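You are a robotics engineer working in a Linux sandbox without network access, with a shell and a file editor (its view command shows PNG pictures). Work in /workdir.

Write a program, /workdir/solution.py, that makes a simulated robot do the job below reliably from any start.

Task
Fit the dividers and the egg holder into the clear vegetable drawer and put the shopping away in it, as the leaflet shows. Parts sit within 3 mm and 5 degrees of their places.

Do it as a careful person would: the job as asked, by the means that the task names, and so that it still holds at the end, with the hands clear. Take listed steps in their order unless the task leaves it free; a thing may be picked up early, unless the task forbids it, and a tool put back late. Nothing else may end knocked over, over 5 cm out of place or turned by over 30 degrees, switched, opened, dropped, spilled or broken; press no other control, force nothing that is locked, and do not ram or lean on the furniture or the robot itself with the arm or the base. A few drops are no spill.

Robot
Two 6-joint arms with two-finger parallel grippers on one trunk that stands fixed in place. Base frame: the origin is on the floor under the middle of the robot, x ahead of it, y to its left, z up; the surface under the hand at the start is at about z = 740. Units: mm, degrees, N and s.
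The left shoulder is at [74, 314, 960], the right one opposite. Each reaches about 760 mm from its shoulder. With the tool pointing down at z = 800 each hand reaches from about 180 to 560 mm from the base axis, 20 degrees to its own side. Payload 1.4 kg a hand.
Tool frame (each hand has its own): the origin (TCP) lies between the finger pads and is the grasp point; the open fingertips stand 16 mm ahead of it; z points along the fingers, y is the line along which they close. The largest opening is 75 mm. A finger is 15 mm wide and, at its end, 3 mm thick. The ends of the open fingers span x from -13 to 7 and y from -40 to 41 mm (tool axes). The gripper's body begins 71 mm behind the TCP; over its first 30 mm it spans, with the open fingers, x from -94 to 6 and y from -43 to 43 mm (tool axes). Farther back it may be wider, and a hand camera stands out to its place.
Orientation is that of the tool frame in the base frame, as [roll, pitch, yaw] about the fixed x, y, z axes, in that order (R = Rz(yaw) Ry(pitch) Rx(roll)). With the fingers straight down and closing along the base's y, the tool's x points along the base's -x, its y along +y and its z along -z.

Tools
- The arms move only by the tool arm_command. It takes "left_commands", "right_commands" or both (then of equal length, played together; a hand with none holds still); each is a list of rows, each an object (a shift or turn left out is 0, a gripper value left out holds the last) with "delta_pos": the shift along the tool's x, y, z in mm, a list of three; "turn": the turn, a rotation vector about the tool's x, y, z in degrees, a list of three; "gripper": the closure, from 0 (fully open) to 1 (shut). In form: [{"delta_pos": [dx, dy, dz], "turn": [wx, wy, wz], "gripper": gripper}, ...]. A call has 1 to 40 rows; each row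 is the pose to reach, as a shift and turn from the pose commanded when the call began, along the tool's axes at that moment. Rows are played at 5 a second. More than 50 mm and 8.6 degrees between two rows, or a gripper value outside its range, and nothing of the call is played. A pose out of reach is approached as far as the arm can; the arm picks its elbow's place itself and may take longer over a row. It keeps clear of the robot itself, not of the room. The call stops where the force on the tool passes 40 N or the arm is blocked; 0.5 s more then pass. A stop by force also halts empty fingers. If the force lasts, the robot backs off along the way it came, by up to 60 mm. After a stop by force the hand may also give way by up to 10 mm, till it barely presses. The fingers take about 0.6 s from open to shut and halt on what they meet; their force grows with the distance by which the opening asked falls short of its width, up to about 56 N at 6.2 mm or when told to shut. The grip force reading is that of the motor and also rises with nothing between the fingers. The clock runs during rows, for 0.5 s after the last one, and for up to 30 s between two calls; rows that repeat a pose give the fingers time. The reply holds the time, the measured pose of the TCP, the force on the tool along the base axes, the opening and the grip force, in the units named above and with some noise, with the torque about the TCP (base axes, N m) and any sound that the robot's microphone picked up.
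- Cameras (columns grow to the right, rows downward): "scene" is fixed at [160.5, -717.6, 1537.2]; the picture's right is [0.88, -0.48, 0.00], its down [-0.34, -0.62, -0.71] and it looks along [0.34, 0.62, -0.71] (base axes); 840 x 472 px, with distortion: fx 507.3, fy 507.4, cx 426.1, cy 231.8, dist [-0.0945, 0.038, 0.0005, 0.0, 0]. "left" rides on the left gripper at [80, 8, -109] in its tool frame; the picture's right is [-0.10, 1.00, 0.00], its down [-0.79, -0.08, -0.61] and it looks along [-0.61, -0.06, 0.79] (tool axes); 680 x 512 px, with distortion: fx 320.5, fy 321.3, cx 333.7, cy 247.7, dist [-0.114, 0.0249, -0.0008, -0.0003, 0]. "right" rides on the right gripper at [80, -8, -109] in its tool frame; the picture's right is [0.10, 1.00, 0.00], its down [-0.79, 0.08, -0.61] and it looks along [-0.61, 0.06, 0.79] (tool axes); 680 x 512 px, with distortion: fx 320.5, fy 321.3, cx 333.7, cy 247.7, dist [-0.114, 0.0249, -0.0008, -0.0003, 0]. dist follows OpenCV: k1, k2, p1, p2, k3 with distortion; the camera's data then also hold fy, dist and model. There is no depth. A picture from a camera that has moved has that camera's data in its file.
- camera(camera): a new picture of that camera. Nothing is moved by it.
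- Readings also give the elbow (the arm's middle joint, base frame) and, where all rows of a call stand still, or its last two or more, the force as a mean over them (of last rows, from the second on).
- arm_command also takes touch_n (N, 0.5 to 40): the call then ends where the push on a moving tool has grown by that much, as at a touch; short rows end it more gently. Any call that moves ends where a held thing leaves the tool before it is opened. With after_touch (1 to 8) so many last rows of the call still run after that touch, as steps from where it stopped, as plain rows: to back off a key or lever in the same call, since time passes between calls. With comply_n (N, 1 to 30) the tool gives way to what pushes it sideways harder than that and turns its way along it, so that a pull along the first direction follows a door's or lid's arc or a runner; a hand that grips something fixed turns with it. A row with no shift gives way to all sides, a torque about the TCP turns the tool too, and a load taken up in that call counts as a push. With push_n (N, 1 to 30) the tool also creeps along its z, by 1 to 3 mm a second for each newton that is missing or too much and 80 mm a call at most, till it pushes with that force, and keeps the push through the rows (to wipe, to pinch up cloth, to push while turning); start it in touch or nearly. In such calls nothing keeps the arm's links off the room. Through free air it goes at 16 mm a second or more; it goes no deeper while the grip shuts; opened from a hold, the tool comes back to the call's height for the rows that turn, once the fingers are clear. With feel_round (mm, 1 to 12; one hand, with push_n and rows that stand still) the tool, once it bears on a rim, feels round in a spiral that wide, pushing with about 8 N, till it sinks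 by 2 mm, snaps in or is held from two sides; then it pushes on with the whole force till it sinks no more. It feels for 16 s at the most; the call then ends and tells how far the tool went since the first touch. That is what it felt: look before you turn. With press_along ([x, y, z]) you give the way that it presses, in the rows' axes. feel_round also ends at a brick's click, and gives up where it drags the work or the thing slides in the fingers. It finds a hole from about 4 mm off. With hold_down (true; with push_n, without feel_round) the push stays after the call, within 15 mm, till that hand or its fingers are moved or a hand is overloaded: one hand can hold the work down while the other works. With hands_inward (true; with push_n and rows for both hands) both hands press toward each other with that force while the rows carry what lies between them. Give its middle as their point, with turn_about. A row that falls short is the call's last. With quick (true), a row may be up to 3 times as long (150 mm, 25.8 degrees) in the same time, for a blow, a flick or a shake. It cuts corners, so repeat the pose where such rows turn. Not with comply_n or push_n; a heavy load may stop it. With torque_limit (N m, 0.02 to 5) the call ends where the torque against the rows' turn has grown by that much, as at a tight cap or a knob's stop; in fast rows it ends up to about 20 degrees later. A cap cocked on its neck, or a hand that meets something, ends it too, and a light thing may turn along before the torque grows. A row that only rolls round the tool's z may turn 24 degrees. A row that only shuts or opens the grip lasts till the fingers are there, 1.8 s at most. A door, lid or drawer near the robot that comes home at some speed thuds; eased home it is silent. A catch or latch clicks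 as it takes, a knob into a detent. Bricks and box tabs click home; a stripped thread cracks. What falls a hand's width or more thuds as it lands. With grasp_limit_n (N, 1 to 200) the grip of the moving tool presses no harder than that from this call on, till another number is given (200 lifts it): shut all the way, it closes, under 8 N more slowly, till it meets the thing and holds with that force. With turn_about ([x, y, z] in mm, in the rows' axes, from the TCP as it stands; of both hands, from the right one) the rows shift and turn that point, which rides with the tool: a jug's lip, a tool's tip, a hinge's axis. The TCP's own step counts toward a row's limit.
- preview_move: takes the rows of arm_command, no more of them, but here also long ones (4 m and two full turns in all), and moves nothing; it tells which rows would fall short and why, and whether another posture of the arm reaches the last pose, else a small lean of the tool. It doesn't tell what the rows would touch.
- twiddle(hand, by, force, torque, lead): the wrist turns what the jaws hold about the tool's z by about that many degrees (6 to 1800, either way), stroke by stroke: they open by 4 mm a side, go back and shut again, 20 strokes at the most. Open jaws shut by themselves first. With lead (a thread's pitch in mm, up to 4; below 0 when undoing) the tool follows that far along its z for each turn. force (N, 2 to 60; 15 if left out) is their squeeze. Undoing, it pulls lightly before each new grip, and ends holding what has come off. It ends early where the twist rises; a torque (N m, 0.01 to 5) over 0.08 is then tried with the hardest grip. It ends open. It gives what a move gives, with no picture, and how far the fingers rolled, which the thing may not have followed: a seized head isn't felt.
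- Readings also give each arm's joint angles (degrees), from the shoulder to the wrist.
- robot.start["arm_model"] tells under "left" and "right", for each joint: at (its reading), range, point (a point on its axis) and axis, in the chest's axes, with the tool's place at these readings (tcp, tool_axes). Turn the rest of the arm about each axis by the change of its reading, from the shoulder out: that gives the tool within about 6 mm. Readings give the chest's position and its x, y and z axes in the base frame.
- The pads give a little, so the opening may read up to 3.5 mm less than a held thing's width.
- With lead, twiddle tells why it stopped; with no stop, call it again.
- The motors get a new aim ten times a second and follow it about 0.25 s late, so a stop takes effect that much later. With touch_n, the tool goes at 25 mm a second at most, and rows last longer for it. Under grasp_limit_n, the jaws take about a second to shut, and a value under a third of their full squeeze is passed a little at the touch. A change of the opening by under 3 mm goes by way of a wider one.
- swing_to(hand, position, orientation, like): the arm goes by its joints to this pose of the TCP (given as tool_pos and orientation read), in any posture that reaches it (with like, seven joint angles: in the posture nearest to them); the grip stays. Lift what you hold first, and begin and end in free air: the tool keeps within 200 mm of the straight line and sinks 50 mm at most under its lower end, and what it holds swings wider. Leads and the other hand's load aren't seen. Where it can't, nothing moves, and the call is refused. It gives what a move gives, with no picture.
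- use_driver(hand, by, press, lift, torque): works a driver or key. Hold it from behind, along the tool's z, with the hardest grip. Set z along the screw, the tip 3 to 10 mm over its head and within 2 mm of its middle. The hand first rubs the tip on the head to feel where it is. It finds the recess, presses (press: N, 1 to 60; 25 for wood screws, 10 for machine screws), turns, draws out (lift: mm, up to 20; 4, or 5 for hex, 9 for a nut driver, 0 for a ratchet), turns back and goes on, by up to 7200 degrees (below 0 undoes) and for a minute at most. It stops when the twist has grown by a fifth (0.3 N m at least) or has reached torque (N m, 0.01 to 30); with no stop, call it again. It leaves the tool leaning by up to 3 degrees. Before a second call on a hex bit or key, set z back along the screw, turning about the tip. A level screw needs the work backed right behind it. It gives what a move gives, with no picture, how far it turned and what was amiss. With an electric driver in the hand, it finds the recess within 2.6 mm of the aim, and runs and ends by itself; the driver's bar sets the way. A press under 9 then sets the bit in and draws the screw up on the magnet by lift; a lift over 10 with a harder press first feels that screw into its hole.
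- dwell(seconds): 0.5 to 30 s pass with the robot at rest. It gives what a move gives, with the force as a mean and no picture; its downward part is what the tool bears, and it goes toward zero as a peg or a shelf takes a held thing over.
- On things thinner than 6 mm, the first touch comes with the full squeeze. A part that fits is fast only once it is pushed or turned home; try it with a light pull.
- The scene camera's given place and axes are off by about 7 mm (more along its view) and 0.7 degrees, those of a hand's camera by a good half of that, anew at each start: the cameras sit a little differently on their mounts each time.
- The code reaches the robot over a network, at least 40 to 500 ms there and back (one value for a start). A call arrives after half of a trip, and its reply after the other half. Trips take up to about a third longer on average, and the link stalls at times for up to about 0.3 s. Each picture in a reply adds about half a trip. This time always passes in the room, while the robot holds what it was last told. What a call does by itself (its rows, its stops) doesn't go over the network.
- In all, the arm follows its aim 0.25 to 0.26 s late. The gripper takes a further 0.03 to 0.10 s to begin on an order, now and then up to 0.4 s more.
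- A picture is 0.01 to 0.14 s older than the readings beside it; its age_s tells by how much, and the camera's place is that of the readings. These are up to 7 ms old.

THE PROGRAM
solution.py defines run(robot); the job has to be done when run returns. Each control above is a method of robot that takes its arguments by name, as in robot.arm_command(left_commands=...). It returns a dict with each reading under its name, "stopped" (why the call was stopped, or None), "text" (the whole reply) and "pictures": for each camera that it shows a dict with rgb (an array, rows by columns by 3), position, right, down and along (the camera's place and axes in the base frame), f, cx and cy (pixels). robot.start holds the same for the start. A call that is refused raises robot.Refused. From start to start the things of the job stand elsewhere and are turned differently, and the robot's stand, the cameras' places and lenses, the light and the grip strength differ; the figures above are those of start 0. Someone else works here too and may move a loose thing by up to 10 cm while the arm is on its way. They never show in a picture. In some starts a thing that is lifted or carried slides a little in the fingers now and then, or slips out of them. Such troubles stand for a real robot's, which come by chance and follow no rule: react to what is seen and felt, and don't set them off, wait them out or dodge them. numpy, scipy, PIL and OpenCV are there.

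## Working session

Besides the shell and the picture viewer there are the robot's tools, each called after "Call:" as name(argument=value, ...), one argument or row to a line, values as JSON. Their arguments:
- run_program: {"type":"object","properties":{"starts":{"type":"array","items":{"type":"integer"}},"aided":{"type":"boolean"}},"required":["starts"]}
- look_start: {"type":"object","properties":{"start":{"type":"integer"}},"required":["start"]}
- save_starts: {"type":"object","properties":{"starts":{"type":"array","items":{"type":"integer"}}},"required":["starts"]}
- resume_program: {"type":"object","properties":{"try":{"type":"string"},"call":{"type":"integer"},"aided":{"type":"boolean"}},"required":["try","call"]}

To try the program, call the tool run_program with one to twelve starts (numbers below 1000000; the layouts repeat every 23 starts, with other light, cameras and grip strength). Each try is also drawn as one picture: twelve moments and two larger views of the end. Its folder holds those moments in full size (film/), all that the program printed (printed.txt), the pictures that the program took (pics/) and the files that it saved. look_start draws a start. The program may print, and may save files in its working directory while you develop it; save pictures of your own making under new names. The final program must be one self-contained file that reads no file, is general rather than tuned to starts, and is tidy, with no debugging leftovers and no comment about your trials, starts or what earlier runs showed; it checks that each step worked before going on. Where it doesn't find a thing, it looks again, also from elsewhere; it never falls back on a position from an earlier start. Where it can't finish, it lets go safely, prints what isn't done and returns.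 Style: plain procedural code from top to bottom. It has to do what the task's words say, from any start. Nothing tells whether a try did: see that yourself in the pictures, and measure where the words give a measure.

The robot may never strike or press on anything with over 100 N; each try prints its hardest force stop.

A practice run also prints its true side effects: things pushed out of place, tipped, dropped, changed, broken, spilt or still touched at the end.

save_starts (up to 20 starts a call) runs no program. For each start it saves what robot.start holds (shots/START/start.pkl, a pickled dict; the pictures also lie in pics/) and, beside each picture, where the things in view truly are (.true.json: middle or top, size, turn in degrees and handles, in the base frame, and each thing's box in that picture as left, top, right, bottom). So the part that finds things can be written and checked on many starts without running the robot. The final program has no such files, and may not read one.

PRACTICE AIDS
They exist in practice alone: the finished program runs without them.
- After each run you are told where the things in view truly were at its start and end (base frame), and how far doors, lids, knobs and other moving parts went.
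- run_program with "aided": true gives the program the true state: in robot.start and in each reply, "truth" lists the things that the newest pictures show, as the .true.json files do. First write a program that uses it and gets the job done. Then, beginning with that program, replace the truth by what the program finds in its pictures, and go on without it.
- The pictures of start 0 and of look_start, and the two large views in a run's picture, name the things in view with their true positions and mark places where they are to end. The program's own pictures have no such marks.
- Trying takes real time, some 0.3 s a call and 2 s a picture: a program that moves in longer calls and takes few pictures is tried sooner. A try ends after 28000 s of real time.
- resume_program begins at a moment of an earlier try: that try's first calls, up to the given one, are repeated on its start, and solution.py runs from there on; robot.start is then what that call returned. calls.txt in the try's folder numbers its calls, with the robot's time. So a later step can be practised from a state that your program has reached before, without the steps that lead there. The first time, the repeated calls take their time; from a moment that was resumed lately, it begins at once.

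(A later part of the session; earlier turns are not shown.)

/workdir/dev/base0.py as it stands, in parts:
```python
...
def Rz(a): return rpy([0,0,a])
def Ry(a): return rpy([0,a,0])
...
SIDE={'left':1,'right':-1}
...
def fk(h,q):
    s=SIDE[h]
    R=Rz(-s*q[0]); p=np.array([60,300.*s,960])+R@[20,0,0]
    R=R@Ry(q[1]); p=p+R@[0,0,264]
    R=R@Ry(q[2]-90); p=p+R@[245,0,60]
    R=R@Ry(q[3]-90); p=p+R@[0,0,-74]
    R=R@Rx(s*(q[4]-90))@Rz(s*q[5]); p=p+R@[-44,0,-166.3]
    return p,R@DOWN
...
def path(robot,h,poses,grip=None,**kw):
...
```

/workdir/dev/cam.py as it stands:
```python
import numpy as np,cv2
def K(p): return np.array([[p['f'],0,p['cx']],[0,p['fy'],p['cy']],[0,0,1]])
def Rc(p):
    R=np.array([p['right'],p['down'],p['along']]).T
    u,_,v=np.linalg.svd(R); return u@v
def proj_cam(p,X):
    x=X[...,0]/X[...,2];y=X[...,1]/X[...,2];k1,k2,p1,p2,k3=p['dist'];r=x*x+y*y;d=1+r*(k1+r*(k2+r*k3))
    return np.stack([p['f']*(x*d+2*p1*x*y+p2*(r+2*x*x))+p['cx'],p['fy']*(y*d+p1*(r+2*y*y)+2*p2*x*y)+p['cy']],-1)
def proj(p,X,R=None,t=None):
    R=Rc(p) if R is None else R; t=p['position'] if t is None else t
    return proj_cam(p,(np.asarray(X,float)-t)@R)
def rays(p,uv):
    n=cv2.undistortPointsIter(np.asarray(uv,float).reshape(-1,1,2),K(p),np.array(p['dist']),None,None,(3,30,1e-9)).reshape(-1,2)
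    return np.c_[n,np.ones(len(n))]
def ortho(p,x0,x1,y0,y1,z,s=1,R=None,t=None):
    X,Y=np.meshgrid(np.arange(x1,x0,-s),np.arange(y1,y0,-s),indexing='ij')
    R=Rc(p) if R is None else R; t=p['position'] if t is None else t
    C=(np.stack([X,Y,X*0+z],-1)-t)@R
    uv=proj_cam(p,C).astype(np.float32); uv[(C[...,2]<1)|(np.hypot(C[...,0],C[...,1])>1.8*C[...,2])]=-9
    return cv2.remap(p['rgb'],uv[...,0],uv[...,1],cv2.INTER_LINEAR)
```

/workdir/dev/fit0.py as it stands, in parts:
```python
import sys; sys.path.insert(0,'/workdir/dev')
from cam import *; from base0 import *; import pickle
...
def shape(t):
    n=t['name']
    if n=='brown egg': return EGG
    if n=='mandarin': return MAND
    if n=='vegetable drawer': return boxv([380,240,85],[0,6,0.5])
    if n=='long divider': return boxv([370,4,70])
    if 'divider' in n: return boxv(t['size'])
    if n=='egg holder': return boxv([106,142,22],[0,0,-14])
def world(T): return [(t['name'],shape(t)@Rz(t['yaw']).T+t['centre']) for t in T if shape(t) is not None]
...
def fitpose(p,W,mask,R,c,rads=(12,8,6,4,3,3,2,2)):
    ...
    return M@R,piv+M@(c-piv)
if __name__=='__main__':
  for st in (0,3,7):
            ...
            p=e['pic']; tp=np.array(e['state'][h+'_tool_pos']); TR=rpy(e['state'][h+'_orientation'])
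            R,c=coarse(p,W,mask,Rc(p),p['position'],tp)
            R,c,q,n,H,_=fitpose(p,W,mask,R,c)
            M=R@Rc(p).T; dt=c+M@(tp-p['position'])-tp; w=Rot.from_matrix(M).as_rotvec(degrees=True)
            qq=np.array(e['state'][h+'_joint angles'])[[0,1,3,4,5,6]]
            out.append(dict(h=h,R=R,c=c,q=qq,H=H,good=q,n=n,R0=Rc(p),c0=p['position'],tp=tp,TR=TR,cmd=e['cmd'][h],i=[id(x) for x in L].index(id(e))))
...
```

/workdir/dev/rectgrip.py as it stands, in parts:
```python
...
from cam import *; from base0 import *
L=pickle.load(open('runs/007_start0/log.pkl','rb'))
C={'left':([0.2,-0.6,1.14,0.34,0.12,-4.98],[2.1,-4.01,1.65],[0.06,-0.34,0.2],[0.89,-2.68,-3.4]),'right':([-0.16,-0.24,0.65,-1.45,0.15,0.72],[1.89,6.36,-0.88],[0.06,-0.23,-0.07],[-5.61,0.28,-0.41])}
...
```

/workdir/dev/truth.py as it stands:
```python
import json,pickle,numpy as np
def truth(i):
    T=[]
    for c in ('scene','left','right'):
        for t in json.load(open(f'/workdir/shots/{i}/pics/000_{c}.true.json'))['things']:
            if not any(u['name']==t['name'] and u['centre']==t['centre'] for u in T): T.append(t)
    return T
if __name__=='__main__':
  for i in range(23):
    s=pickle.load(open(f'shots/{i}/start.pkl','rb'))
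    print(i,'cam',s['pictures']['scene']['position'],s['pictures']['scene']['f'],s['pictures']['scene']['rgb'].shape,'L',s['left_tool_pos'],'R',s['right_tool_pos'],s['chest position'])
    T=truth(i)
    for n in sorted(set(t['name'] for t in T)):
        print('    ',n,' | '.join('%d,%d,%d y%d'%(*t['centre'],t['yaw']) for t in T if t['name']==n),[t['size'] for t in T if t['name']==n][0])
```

View /workdir/view/a.png

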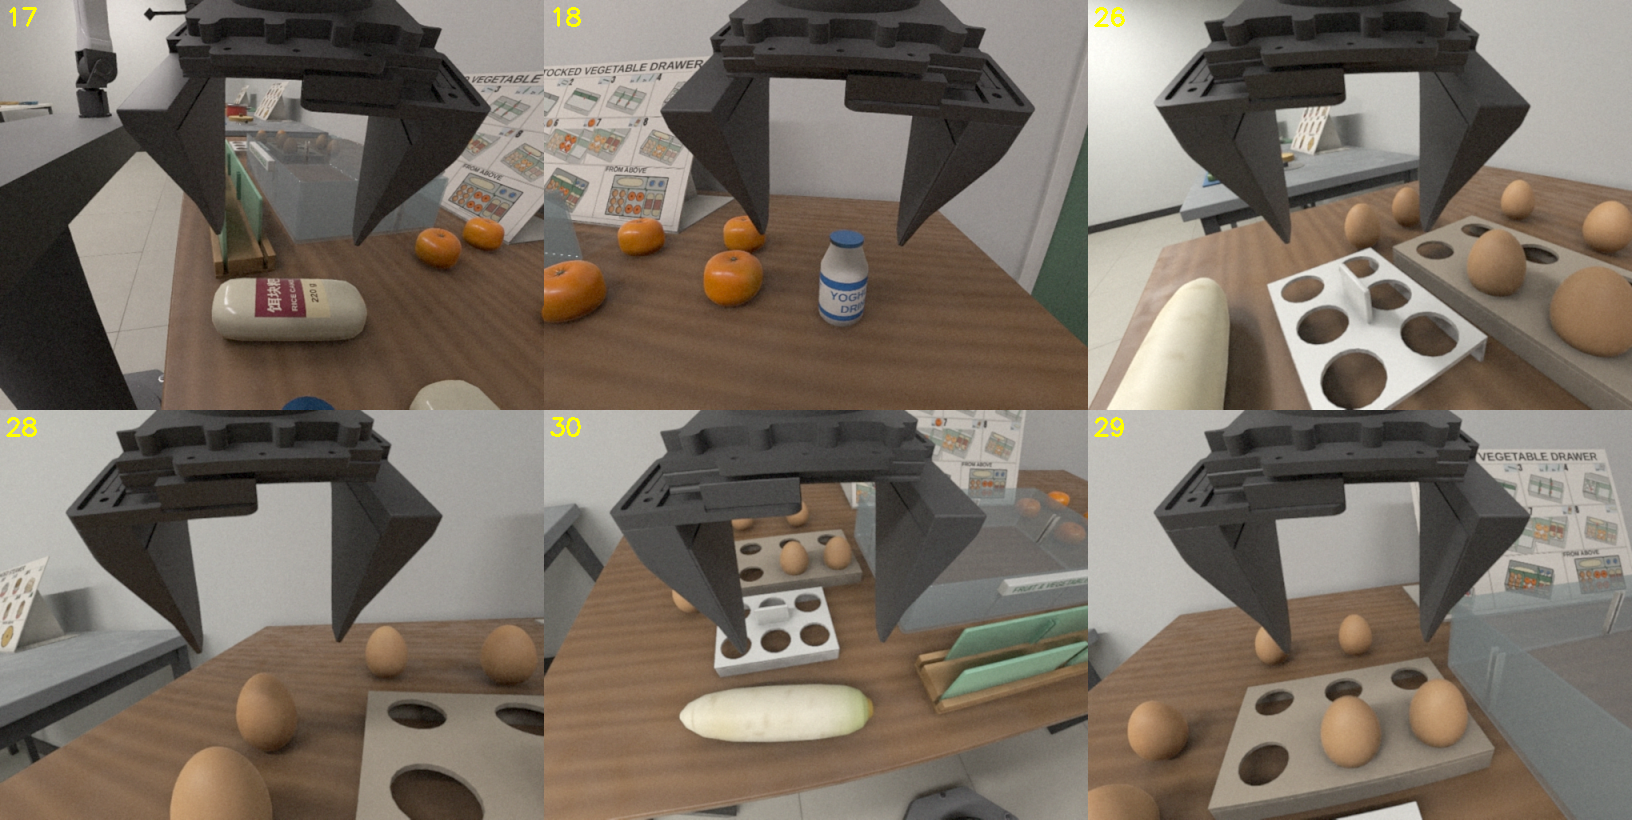

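View /workdir/view/b.png

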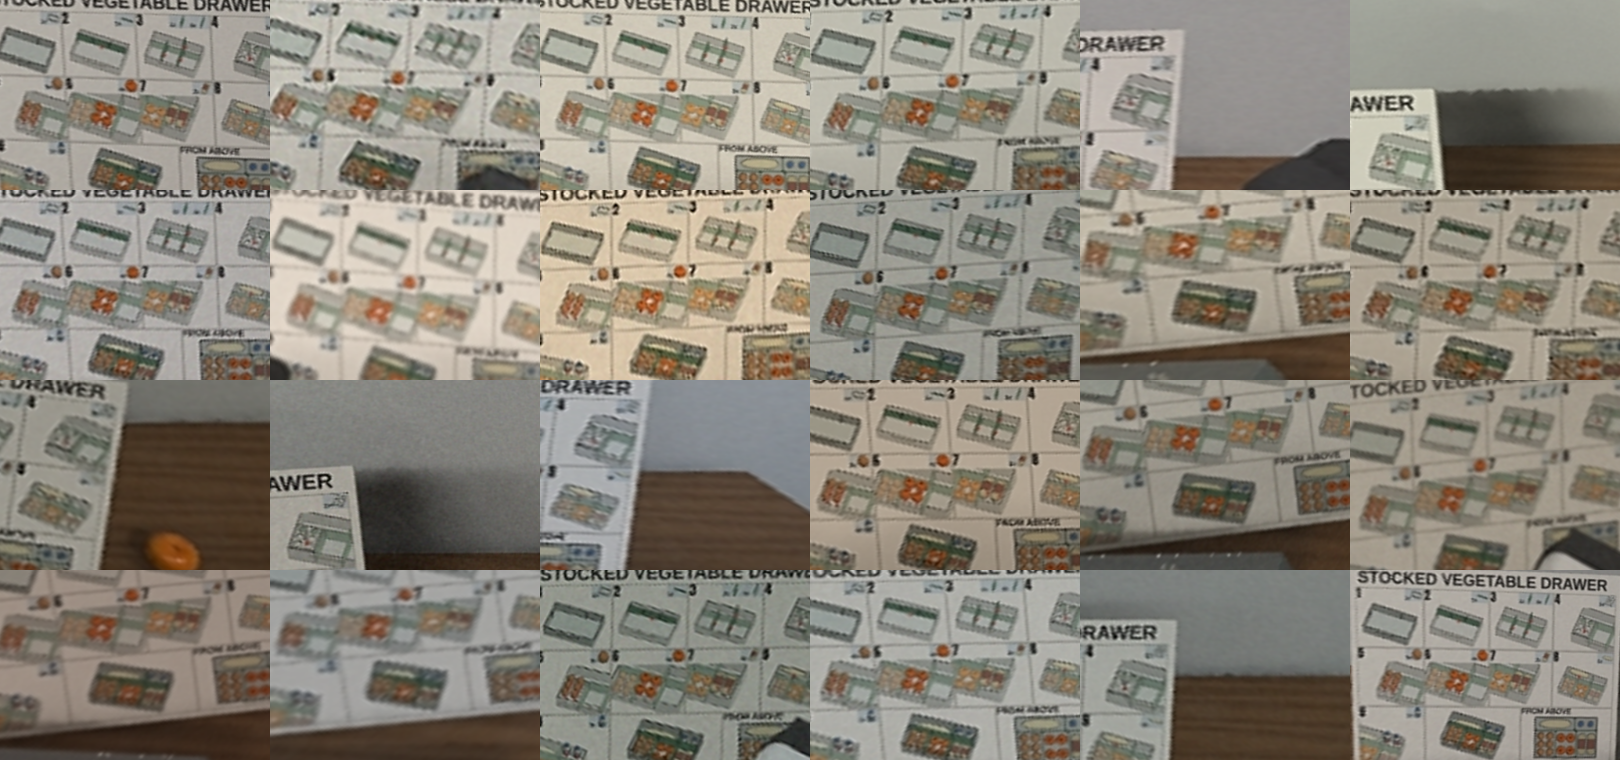

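```bash
cd /workdir; cat > dev/meas0.py <<'E'
import sys; sys.path.insert(0,'/workdir/dev')
from fit0 import *
C={'left':([0.2,-0.6,1.14,0.34,0.12,-4.98],[2.1,-4.01,1.65],[0.06,-0.34,0.2],[0.89,-2.68,-3.4]),'right':([-0.16,-0.24,0.65,-1.45,0.15,0.72],[1.89,6.36,-0.88],[0.06,-0.23,-0.07],[-5.61,0.28,-0.41])}
def campose(e):
    h=e['cam'];q=np.array(e['state'][h+'_joint angles'])[[0,1,3,4,5,6]]; p,R=fk(h,q+C[h][0]); p=p+C[h][3];p0,R0=fk(h,q)
    return R@Rot.from_rotvec(C[h][2],degrees=True).as_matrix()@R0.T@Rc(e['pic']),p+R@(R0.T@(e['pic']['position']-p0)+C[h][1])
def rect(e,o,a,b,ra,rb,s=5,g=10,gam=.7,stretch=False):
    U,V=np.meshgrid(np.arange(ra[0],ra[1],1/s),np.arange(rb[1],rb[0],-1/s))
    X=np.array(o,float)+U[...,None]*np.array(a)+V[...,None]*np.array(b)
    uv=proj(e['pic'],X,e['R'],e['c']).astype(np.float32)
    im=cv2.remap(e['pic']['rgb'],uv[...,0],uv[...,1],cv2.INTER_CUBIC); im=(255*(im/255.)**gam)
    if stretch: lo,hi=np.percentile(im,[1,99.5]); im=np.clip((im-lo)/(hi-lo)*255,0,255)
    im=np.ascontiguousarray(im.astype(np.uint8)[:,:,::-1])
    for u in range(-400,400,g):
        for v in range(-400,400,g): cv2.circle(im,(int((u-ra[0])*s),int((rb[1]-v)*s)),1,(0,0,255) if u==0 or v==0 else (0,255,255),-1)
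        if u%(2*g)==0:
            cv2.putText(im,str(u),(int((u-ra[0])*s)-10,12),0,.4,(255,0,255)); cv2.putText(im,str(u),(0,int((rb[1]-u)*s)+4),0,.4,(255,0,255))
    return im
def row(ims):
    H=max(i.shape[0] for i in ims); return np.hstack([cv2.copyMakeBorder(i,0,H-i.shape[0],0,4,0) for i in ims])
def col(ims):
    W=max(i.shape[1] for i in ims); return np.vstack([cv2.copyMakeBorder(i,0,4,0,W-i.shape[1],0) for i in ims])
if __name__=='__main__':
    L=pickle.load(open('runs/007_start0/log.pkl','rb'))+pickle.load(open('runs/005_start0/log.pkl','rb')); W=world(truth(0))
    for h in SIDE:
        E=[e for e in L if e['cam']==h and e['state'][h+'_grip_width']>70]
        A=np.array([cv2.GaussianBlur(e['pic']['rgb'].astype(np.float32),(0,0),1) for e in E]); ch=A[...,0]-A[...,2]
        mask=(np.sort(A.max(3),0)[-2]<115)&(ch.max(0)<22)
        mask=cv2.dilate(cv2.morphologyEx(mask.astype(np.uint8),cv2.MORPH_OPEN,np.ones((3,3))),np.ones((9,9)))>0
        for e in E:
            e['R'],e['c']=campose(e)
            try:
                R,c,q,n,H,_=fitpose(e['pic'],W,mask,e['R'],e['c'],(6,4,3,3,2,2))
                if n>100 and q>.5 and np.linalg.norm(c-e['c'])<6: e['R'],e['c']=R,c
                else: print('kept prior',[id(x) for x in L].index(id(e)),end=' ')
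            except Exception as x: pass
    pickle.dump(L,open('dev/close0.pkl','wb'))
E
python3 dev/meas0.py; cat > /tmp/t.py <<'E'
import sys; sys.path.insert(0,'dev')
from meas0 import *
L=pickle.load(open('dev/close0.pkl','rb'))
Z=[0,0,1];X=[1,0,0];Y=[0,1,0];k=dict(s=6,stretch=True)
a=row([rect(L[9],[639,6,740],Y,Z,(-20,20),(-5,90),**k),rect(L[10],[639,6,740],Y,Z,(-20,20),(-5,90),**k),rect(L[11],[639,6,740],Y,Z,(-20,20),(-5,90),**k),rect(L[20],[570,249,740],X,Z,(-20,20),(-5,90),**k),rect(L[12],[570,-113,740],X,Z,(-20,20),(-5,90),**k),rect(L[22],[570,-113,740],X,Z,(-20,20),(-5,90),**k)])
d=[np.cos(np.radians(91)),np.sin(np.radians(91)),0]
b=row([rect(L[14],[353,47,745],d,Z,(-90,90),(-5,80),s=4),rect(L[14],[355,47,815],d,X,(-85,-40),(-20,20),s=8),rect(L[24],[355,47,815],d,X,(40,85),(-20,20),s=8)])
cv2.imwrite('view/a.png',col([a,b]))
E
python3 /tmp/t.py
```

```text
kept prior 4 kept prior 5 kept prior 6 kept prior 7 kept prior 8 kept prior 23 kept prior 27 kept prior 28 kept prior 30 kept prior 31 kept prior 46 kept prior 49 kept prior 17 kept prior 32 kept prior 35 kept prior 36 kept prior 37 
```

View /workdir/view/a.png

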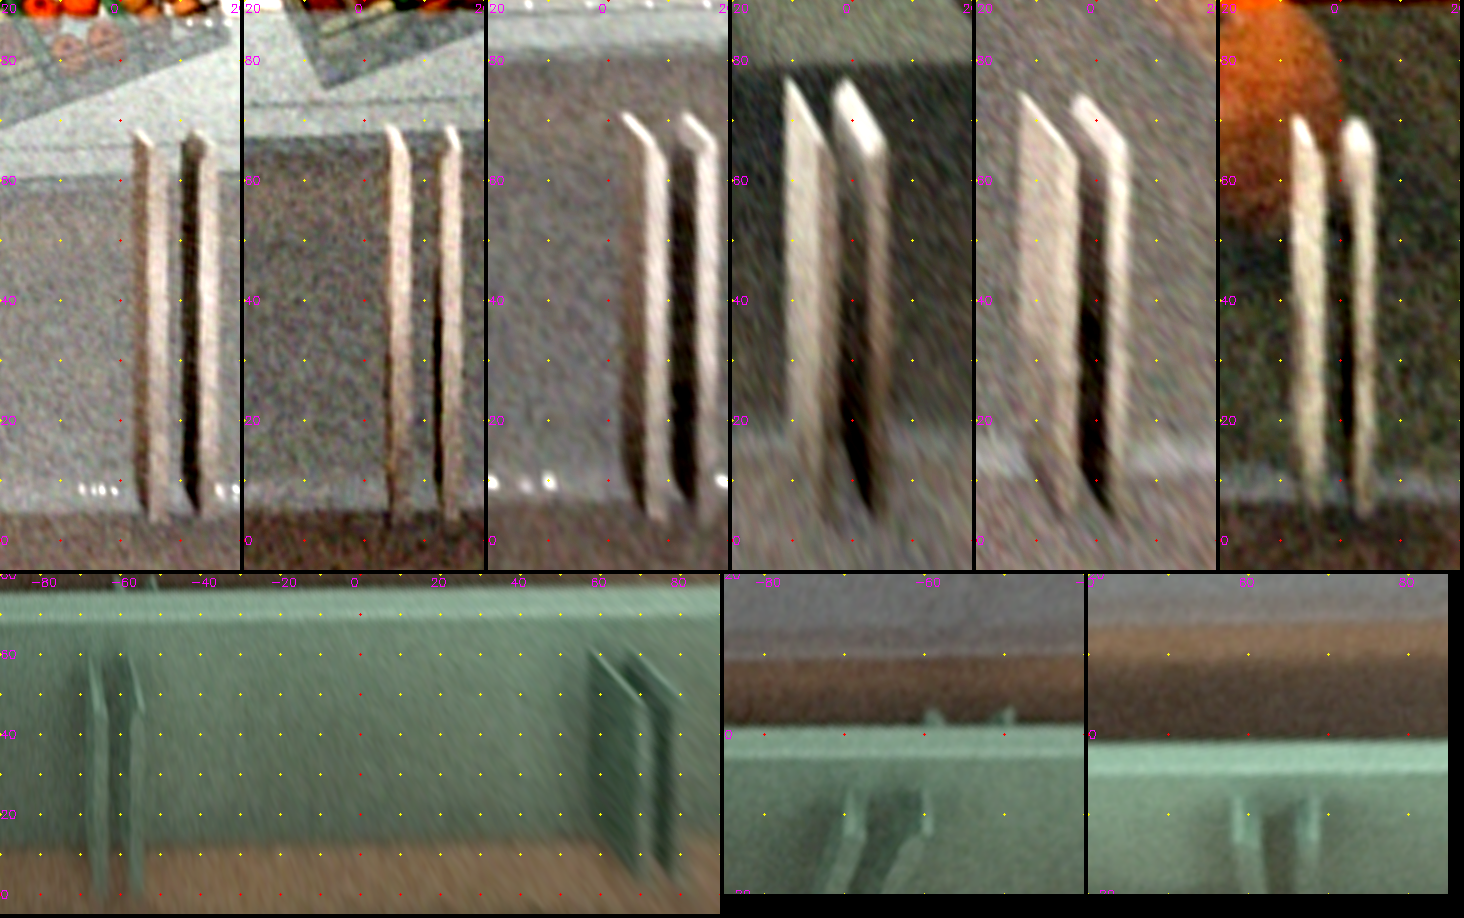

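```bash
cd /workdir; cat > /tmp/t.py <<'E'
import sys; sys.path.insert(0,'dev')
from meas0 import *
L=pickle.load(open('dev/close0.pkl','rb'))
Z=[0,0,1];X=[1,0,0];Y=[0,1,0]
a=row([rect(L[25],[443,421,762],Y,X,(-80,80),(-65,65),s=3),rect(L[25],[443,421,740],Y,Z,(-30,30),(0,60),s=4),rect(L[26],[443,350,740],X,Z,(-60,60),(-5,35),s=3),rect(L[29],[578,382,760],Y,X,(-110,110),(-80,80),s=2.5)])
b=row([rect(L[30],[320,400,764],Y,X,(-120,120),(-45,45),s=3),rect(L[16],[360,-239,758],Rz(77)@Y,Rz(77)@X,(-70,70),(-40,40),s=3),rect(L[18],[565,-425,740],Y,Z,(-40,40),(-15,90),s=3.5),rect(L[19],[617,-324,760],Rz(-20)@Y,Rz(-20)@Ry(35)@Z,(-35,35),(-35,35),s=4)])
c=row([rect(L[14],[396,68,740],Y,Z,(-100,100),(40,95),s=3),rect(L[13],[408,68,820],Y,X,(-90,90),(-25,25),s=3),rect(L[15],[334,-140,756],Y,X,(-45,30),(-45,45),s=3),rect(L[28],[589,547,767.5],Rz(30)@Y,Rz(30)@Ry(30)@Z,(-30,30),(-35,35),s=4)])
cv2.imwrite('view/a.png',col([a,b,c]))
E
python3 /tmp/t.py
```

```text
(no output)
```

View /workdir/view/a.png

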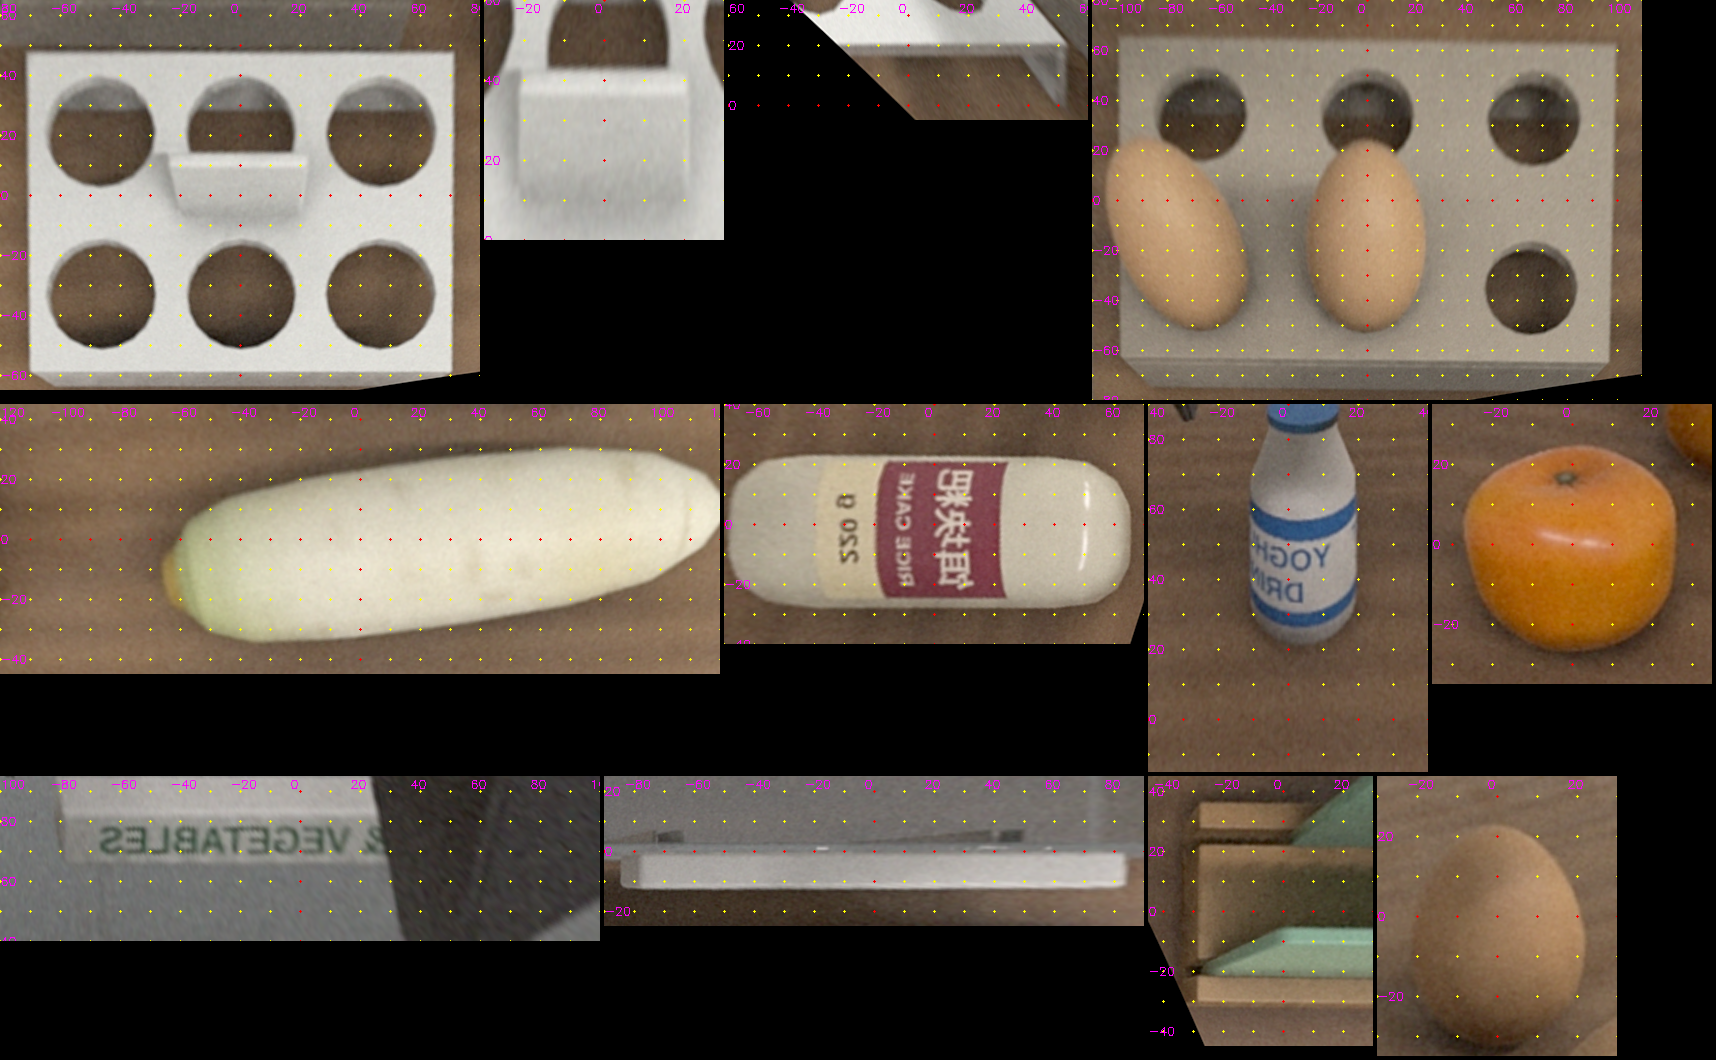

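```bash
cd /workdir
cat > /tmp/t.py <<'E'
import sys; sys.path.insert(0,'dev')
from meas0 import *; from plot import *
def stats(p,R,c,T,extra):
    l=np.log(cv2.GaussianBlur(p['rgb'].astype(np.float32),(0,0),1)+6)
    F=np.stack([l.mean(2),l[...,0]-l[...,2],l[...,1]-l[...,0]/2-l[...,2]/2],-1)
    def at(X):
        X=np.array(X,float).reshape(-1,3);C=(X-c)@R; uv=proj(p,X,R,c); ok=(uv>2).all(1)&(uv<np.array(F.shape[1::-1])-3).all(1)&(np.hypot(C[:,0],C[:,1])<1.5*C[:,2])
        if F.shape[0]==512: ok&=(uv[:,1]<195)
        return F[uv[ok,1].astype(int),uv[ok,0].astype(int)]
    g=at([[x,y,740] for x in range(300,750,10) for y in range(-600,600,10)]); g=g[g[:,1]>.38]
    if len(g)<40: return None
    w=np.median(g,0); o={'woodabs':w[None],'wood':g[::len(g)//8]-w}
    r=np.random.default_rng(0)
    for t in T:
        n=t['name'].split()[-1]; s={'egg':[20,20,26],'mandarin':[26,26,18],'divider':[t['size'][0]*.7,0,40],'drawer':[330,190,60],'holder':[0,130,0]}.get(n)
        if s: o.setdefault(n,[]).extend(at((r.uniform(-.5,.5,(4,3))*s)@Rz(t['yaw']).T+t['centre'])-w)
    for n,X in extra.items(): o[n]=at(X)-w
    return o
r=np.random.default_rng(0);U=lambda n,s:r.uniform(-.5,.5,(n,3))*s
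EX={'cake':U(8,[25,14,10])@Rz(77).T+[360,-239,758]+Rz(77)@[0,45,0],'label':U(8,[25,20,0])@Rz(77).T+[360,-239,776],'radish':U(12,[24,140,20])+[320,425,764],'carton':U(6,[10,170,0])+[578,385,762]}
A={}
def add(o):
    for k,v in (o or {}).items(): A.setdefault(k,[]).extend(v)
for e in pickle.load(open('dev/close0.pkl','rb')):
    if 'R' in e: add(stats(e['pic'],e['R'],e['c'],truth(0),EX))
for st in(0,3,7):
    L=pickle.load(open(f'runs/006_start{st}/log.pkl','rb'))
    for e in pickle.load(open(f'dev/poses{st}.pkl','rb')): add(stats(L[e['i']]['pic'],e['R'],e['c'],truth(st),EX if st==0 else {}))
H=dict(A);A={}
for i in range(23):
    p=pickle.load(open(f'shots/{i}/start.pkl','rb'))['pictures']['scene']; add(stats(p,Rc(p),p['position'],truth(i),{}))
np.set_printoptions(precision=2)
for nm,D in(('hand',H),('scene',A)):
    for k,v in D.items():
        v=np.array(v); print(nm,k,len(v),*[np.percentile(v[:,j],[5,25,50,75,95]) for j in range(3)])
L=pickle.load(open('dev/close0.pkl','rb'));p=L[18]['pic'];l=np.log(cv2.GaussianBlur(p['rgb'].astype(np.float32),(0,0),1)+6)[::-1,::-1]
F=np.stack([l.mean(2),l[...,0]-l[...,2],l[...,1]-l[...,0]/2-l[...,2]/2],-1);w=F[440,380]
print('cap',F[296,378]-w,F[304,378]-w,'body',F[328,375]-w,'band',F[354,376]-w,'gripper',F[150,180]-w,F[200,260]-w,'wall',F[180,380]-w)
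E
python3 /tmp/t.py
```

```text
hand woodabs 160 [3.58 4.02 4.12 4.27 4.38] [0.52 0.55 0.57 0.61 0.66] [0.   0.02 0.03 0.04 0.06]
hand wood 1426 [-0.64 -0.16  0.    0.15  0.5 ] [-0.13 -0.05 -0.    0.04  0.23] [-0.03 -0.01  0.    0.02  0.17]
hand drawer 196 [0.23 0.32 0.41 0.56 0.94] [-0.6  -0.52 -0.48 -0.45 -0.43] [-0.04 -0.02 -0.01 -0.01  0.  ]
hand divider 916 [-0.15  0.15  0.44  0.63  0.87] [-0.69 -0.64 -0.59 -0.53 -0.45] [0.17 0.19 0.21 0.24 0.35]
hand holder 89 [0.69 0.89 0.99 1.06 1.15] [-0.59 -0.57 -0.56 -0.53 -0.48] [-0.01 -0.01 -0.01 -0.    0.  ]
hand egg 539 [-0.07  0.21  0.37  0.56  0.73] [-0.05  0.02  0.08  0.12  0.2 ] [-0.01  0.    0.01  0.02  0.03]
hand mandarin 426 [-0.31  0.04  0.26  0.41  0.68] [-0.18  0.8   1.13  1.41  2.03] [-0.04  0.13  0.24  0.37  0.65]
hand cake 82 [0.47 0.87 1.04 1.16 1.4 ] [-0.51 -0.45 -0.41 -0.37 -0.35] [0.   0.02 0.03 0.04 0.06]
hand label 118 [-0.03  0.13  0.38  0.63  0.83] [-0.3  -0.23 -0.15 -0.02  0.06] [-0.49 -0.36 -0.21 -0.13  0.04]
hand radish 87 [0.65 0.88 0.98 1.09 1.22] [-0.43 -0.41 -0.37 -0.33 -0.2 ] [0.02 0.03 0.03 0.06 0.17]
hand carton 73 [0.13 0.39 0.57 0.62 0.7 ] [-0.5  -0.36 -0.34 -0.03  0.1 ] [-0.    0.    0.01  0.01  0.02]
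scene woodabs 23 [4.02 4.07 4.1  4.26 4.35] [0.51 0.58 0.6  0.64 0.71] [0.   0.01 0.03 0.04 0.05]
scene wood 204 [-0.35 -0.11  0.01  0.09  0.31] [-0.17 -0.03 -0.    0.02  0.09] [-0.02 -0.01 -0.    0.01  0.08]
scene drawer 92 [-0.48  0.23  0.29  0.34  0.74] [-0.61 -0.57 -0.52 -0.5  -0.48] [-0.02 -0.02 -0.01 -0.    0.02]
scene divider 368 [-0.69  0.03  0.29  0.5   0.92] [-0.66 -0.6  -0.55 -0.37 -0.06] [-0.02  0.05  0.16  0.2   0.24]
scene holder 92 [-0.8  -0.07  0.62  0.95  1.06] [-0.6  -0.57 -0.56 -0.48 -0.12] [-0.03 -0.01 -0.01 -0.    0.01]
scene egg 552 [-0.54  0.03  0.28  0.47  0.67] [-0.52 -0.02  0.04  0.08  0.14] [-0.01  0.    0.01  0.02  0.03]
scene mandarin 368 [-0.43 -0.07  0.14  0.26  0.46] [-0.53  0.46  0.88  1.1   1.34] [-0.02  0.05  0.15  0.22  0.33]
cap [ 0.33 -1.37  0.01] [ 0.19 -1.36  0.01] body [ 0.52 -0.46  0.01] band [ 0.4  -1.05 -0.05] gripper [-0.6  -0.35 -0.04] [-0.46 -0.48 -0.04] wall [ 0.9  -0.55 -0.01]
```

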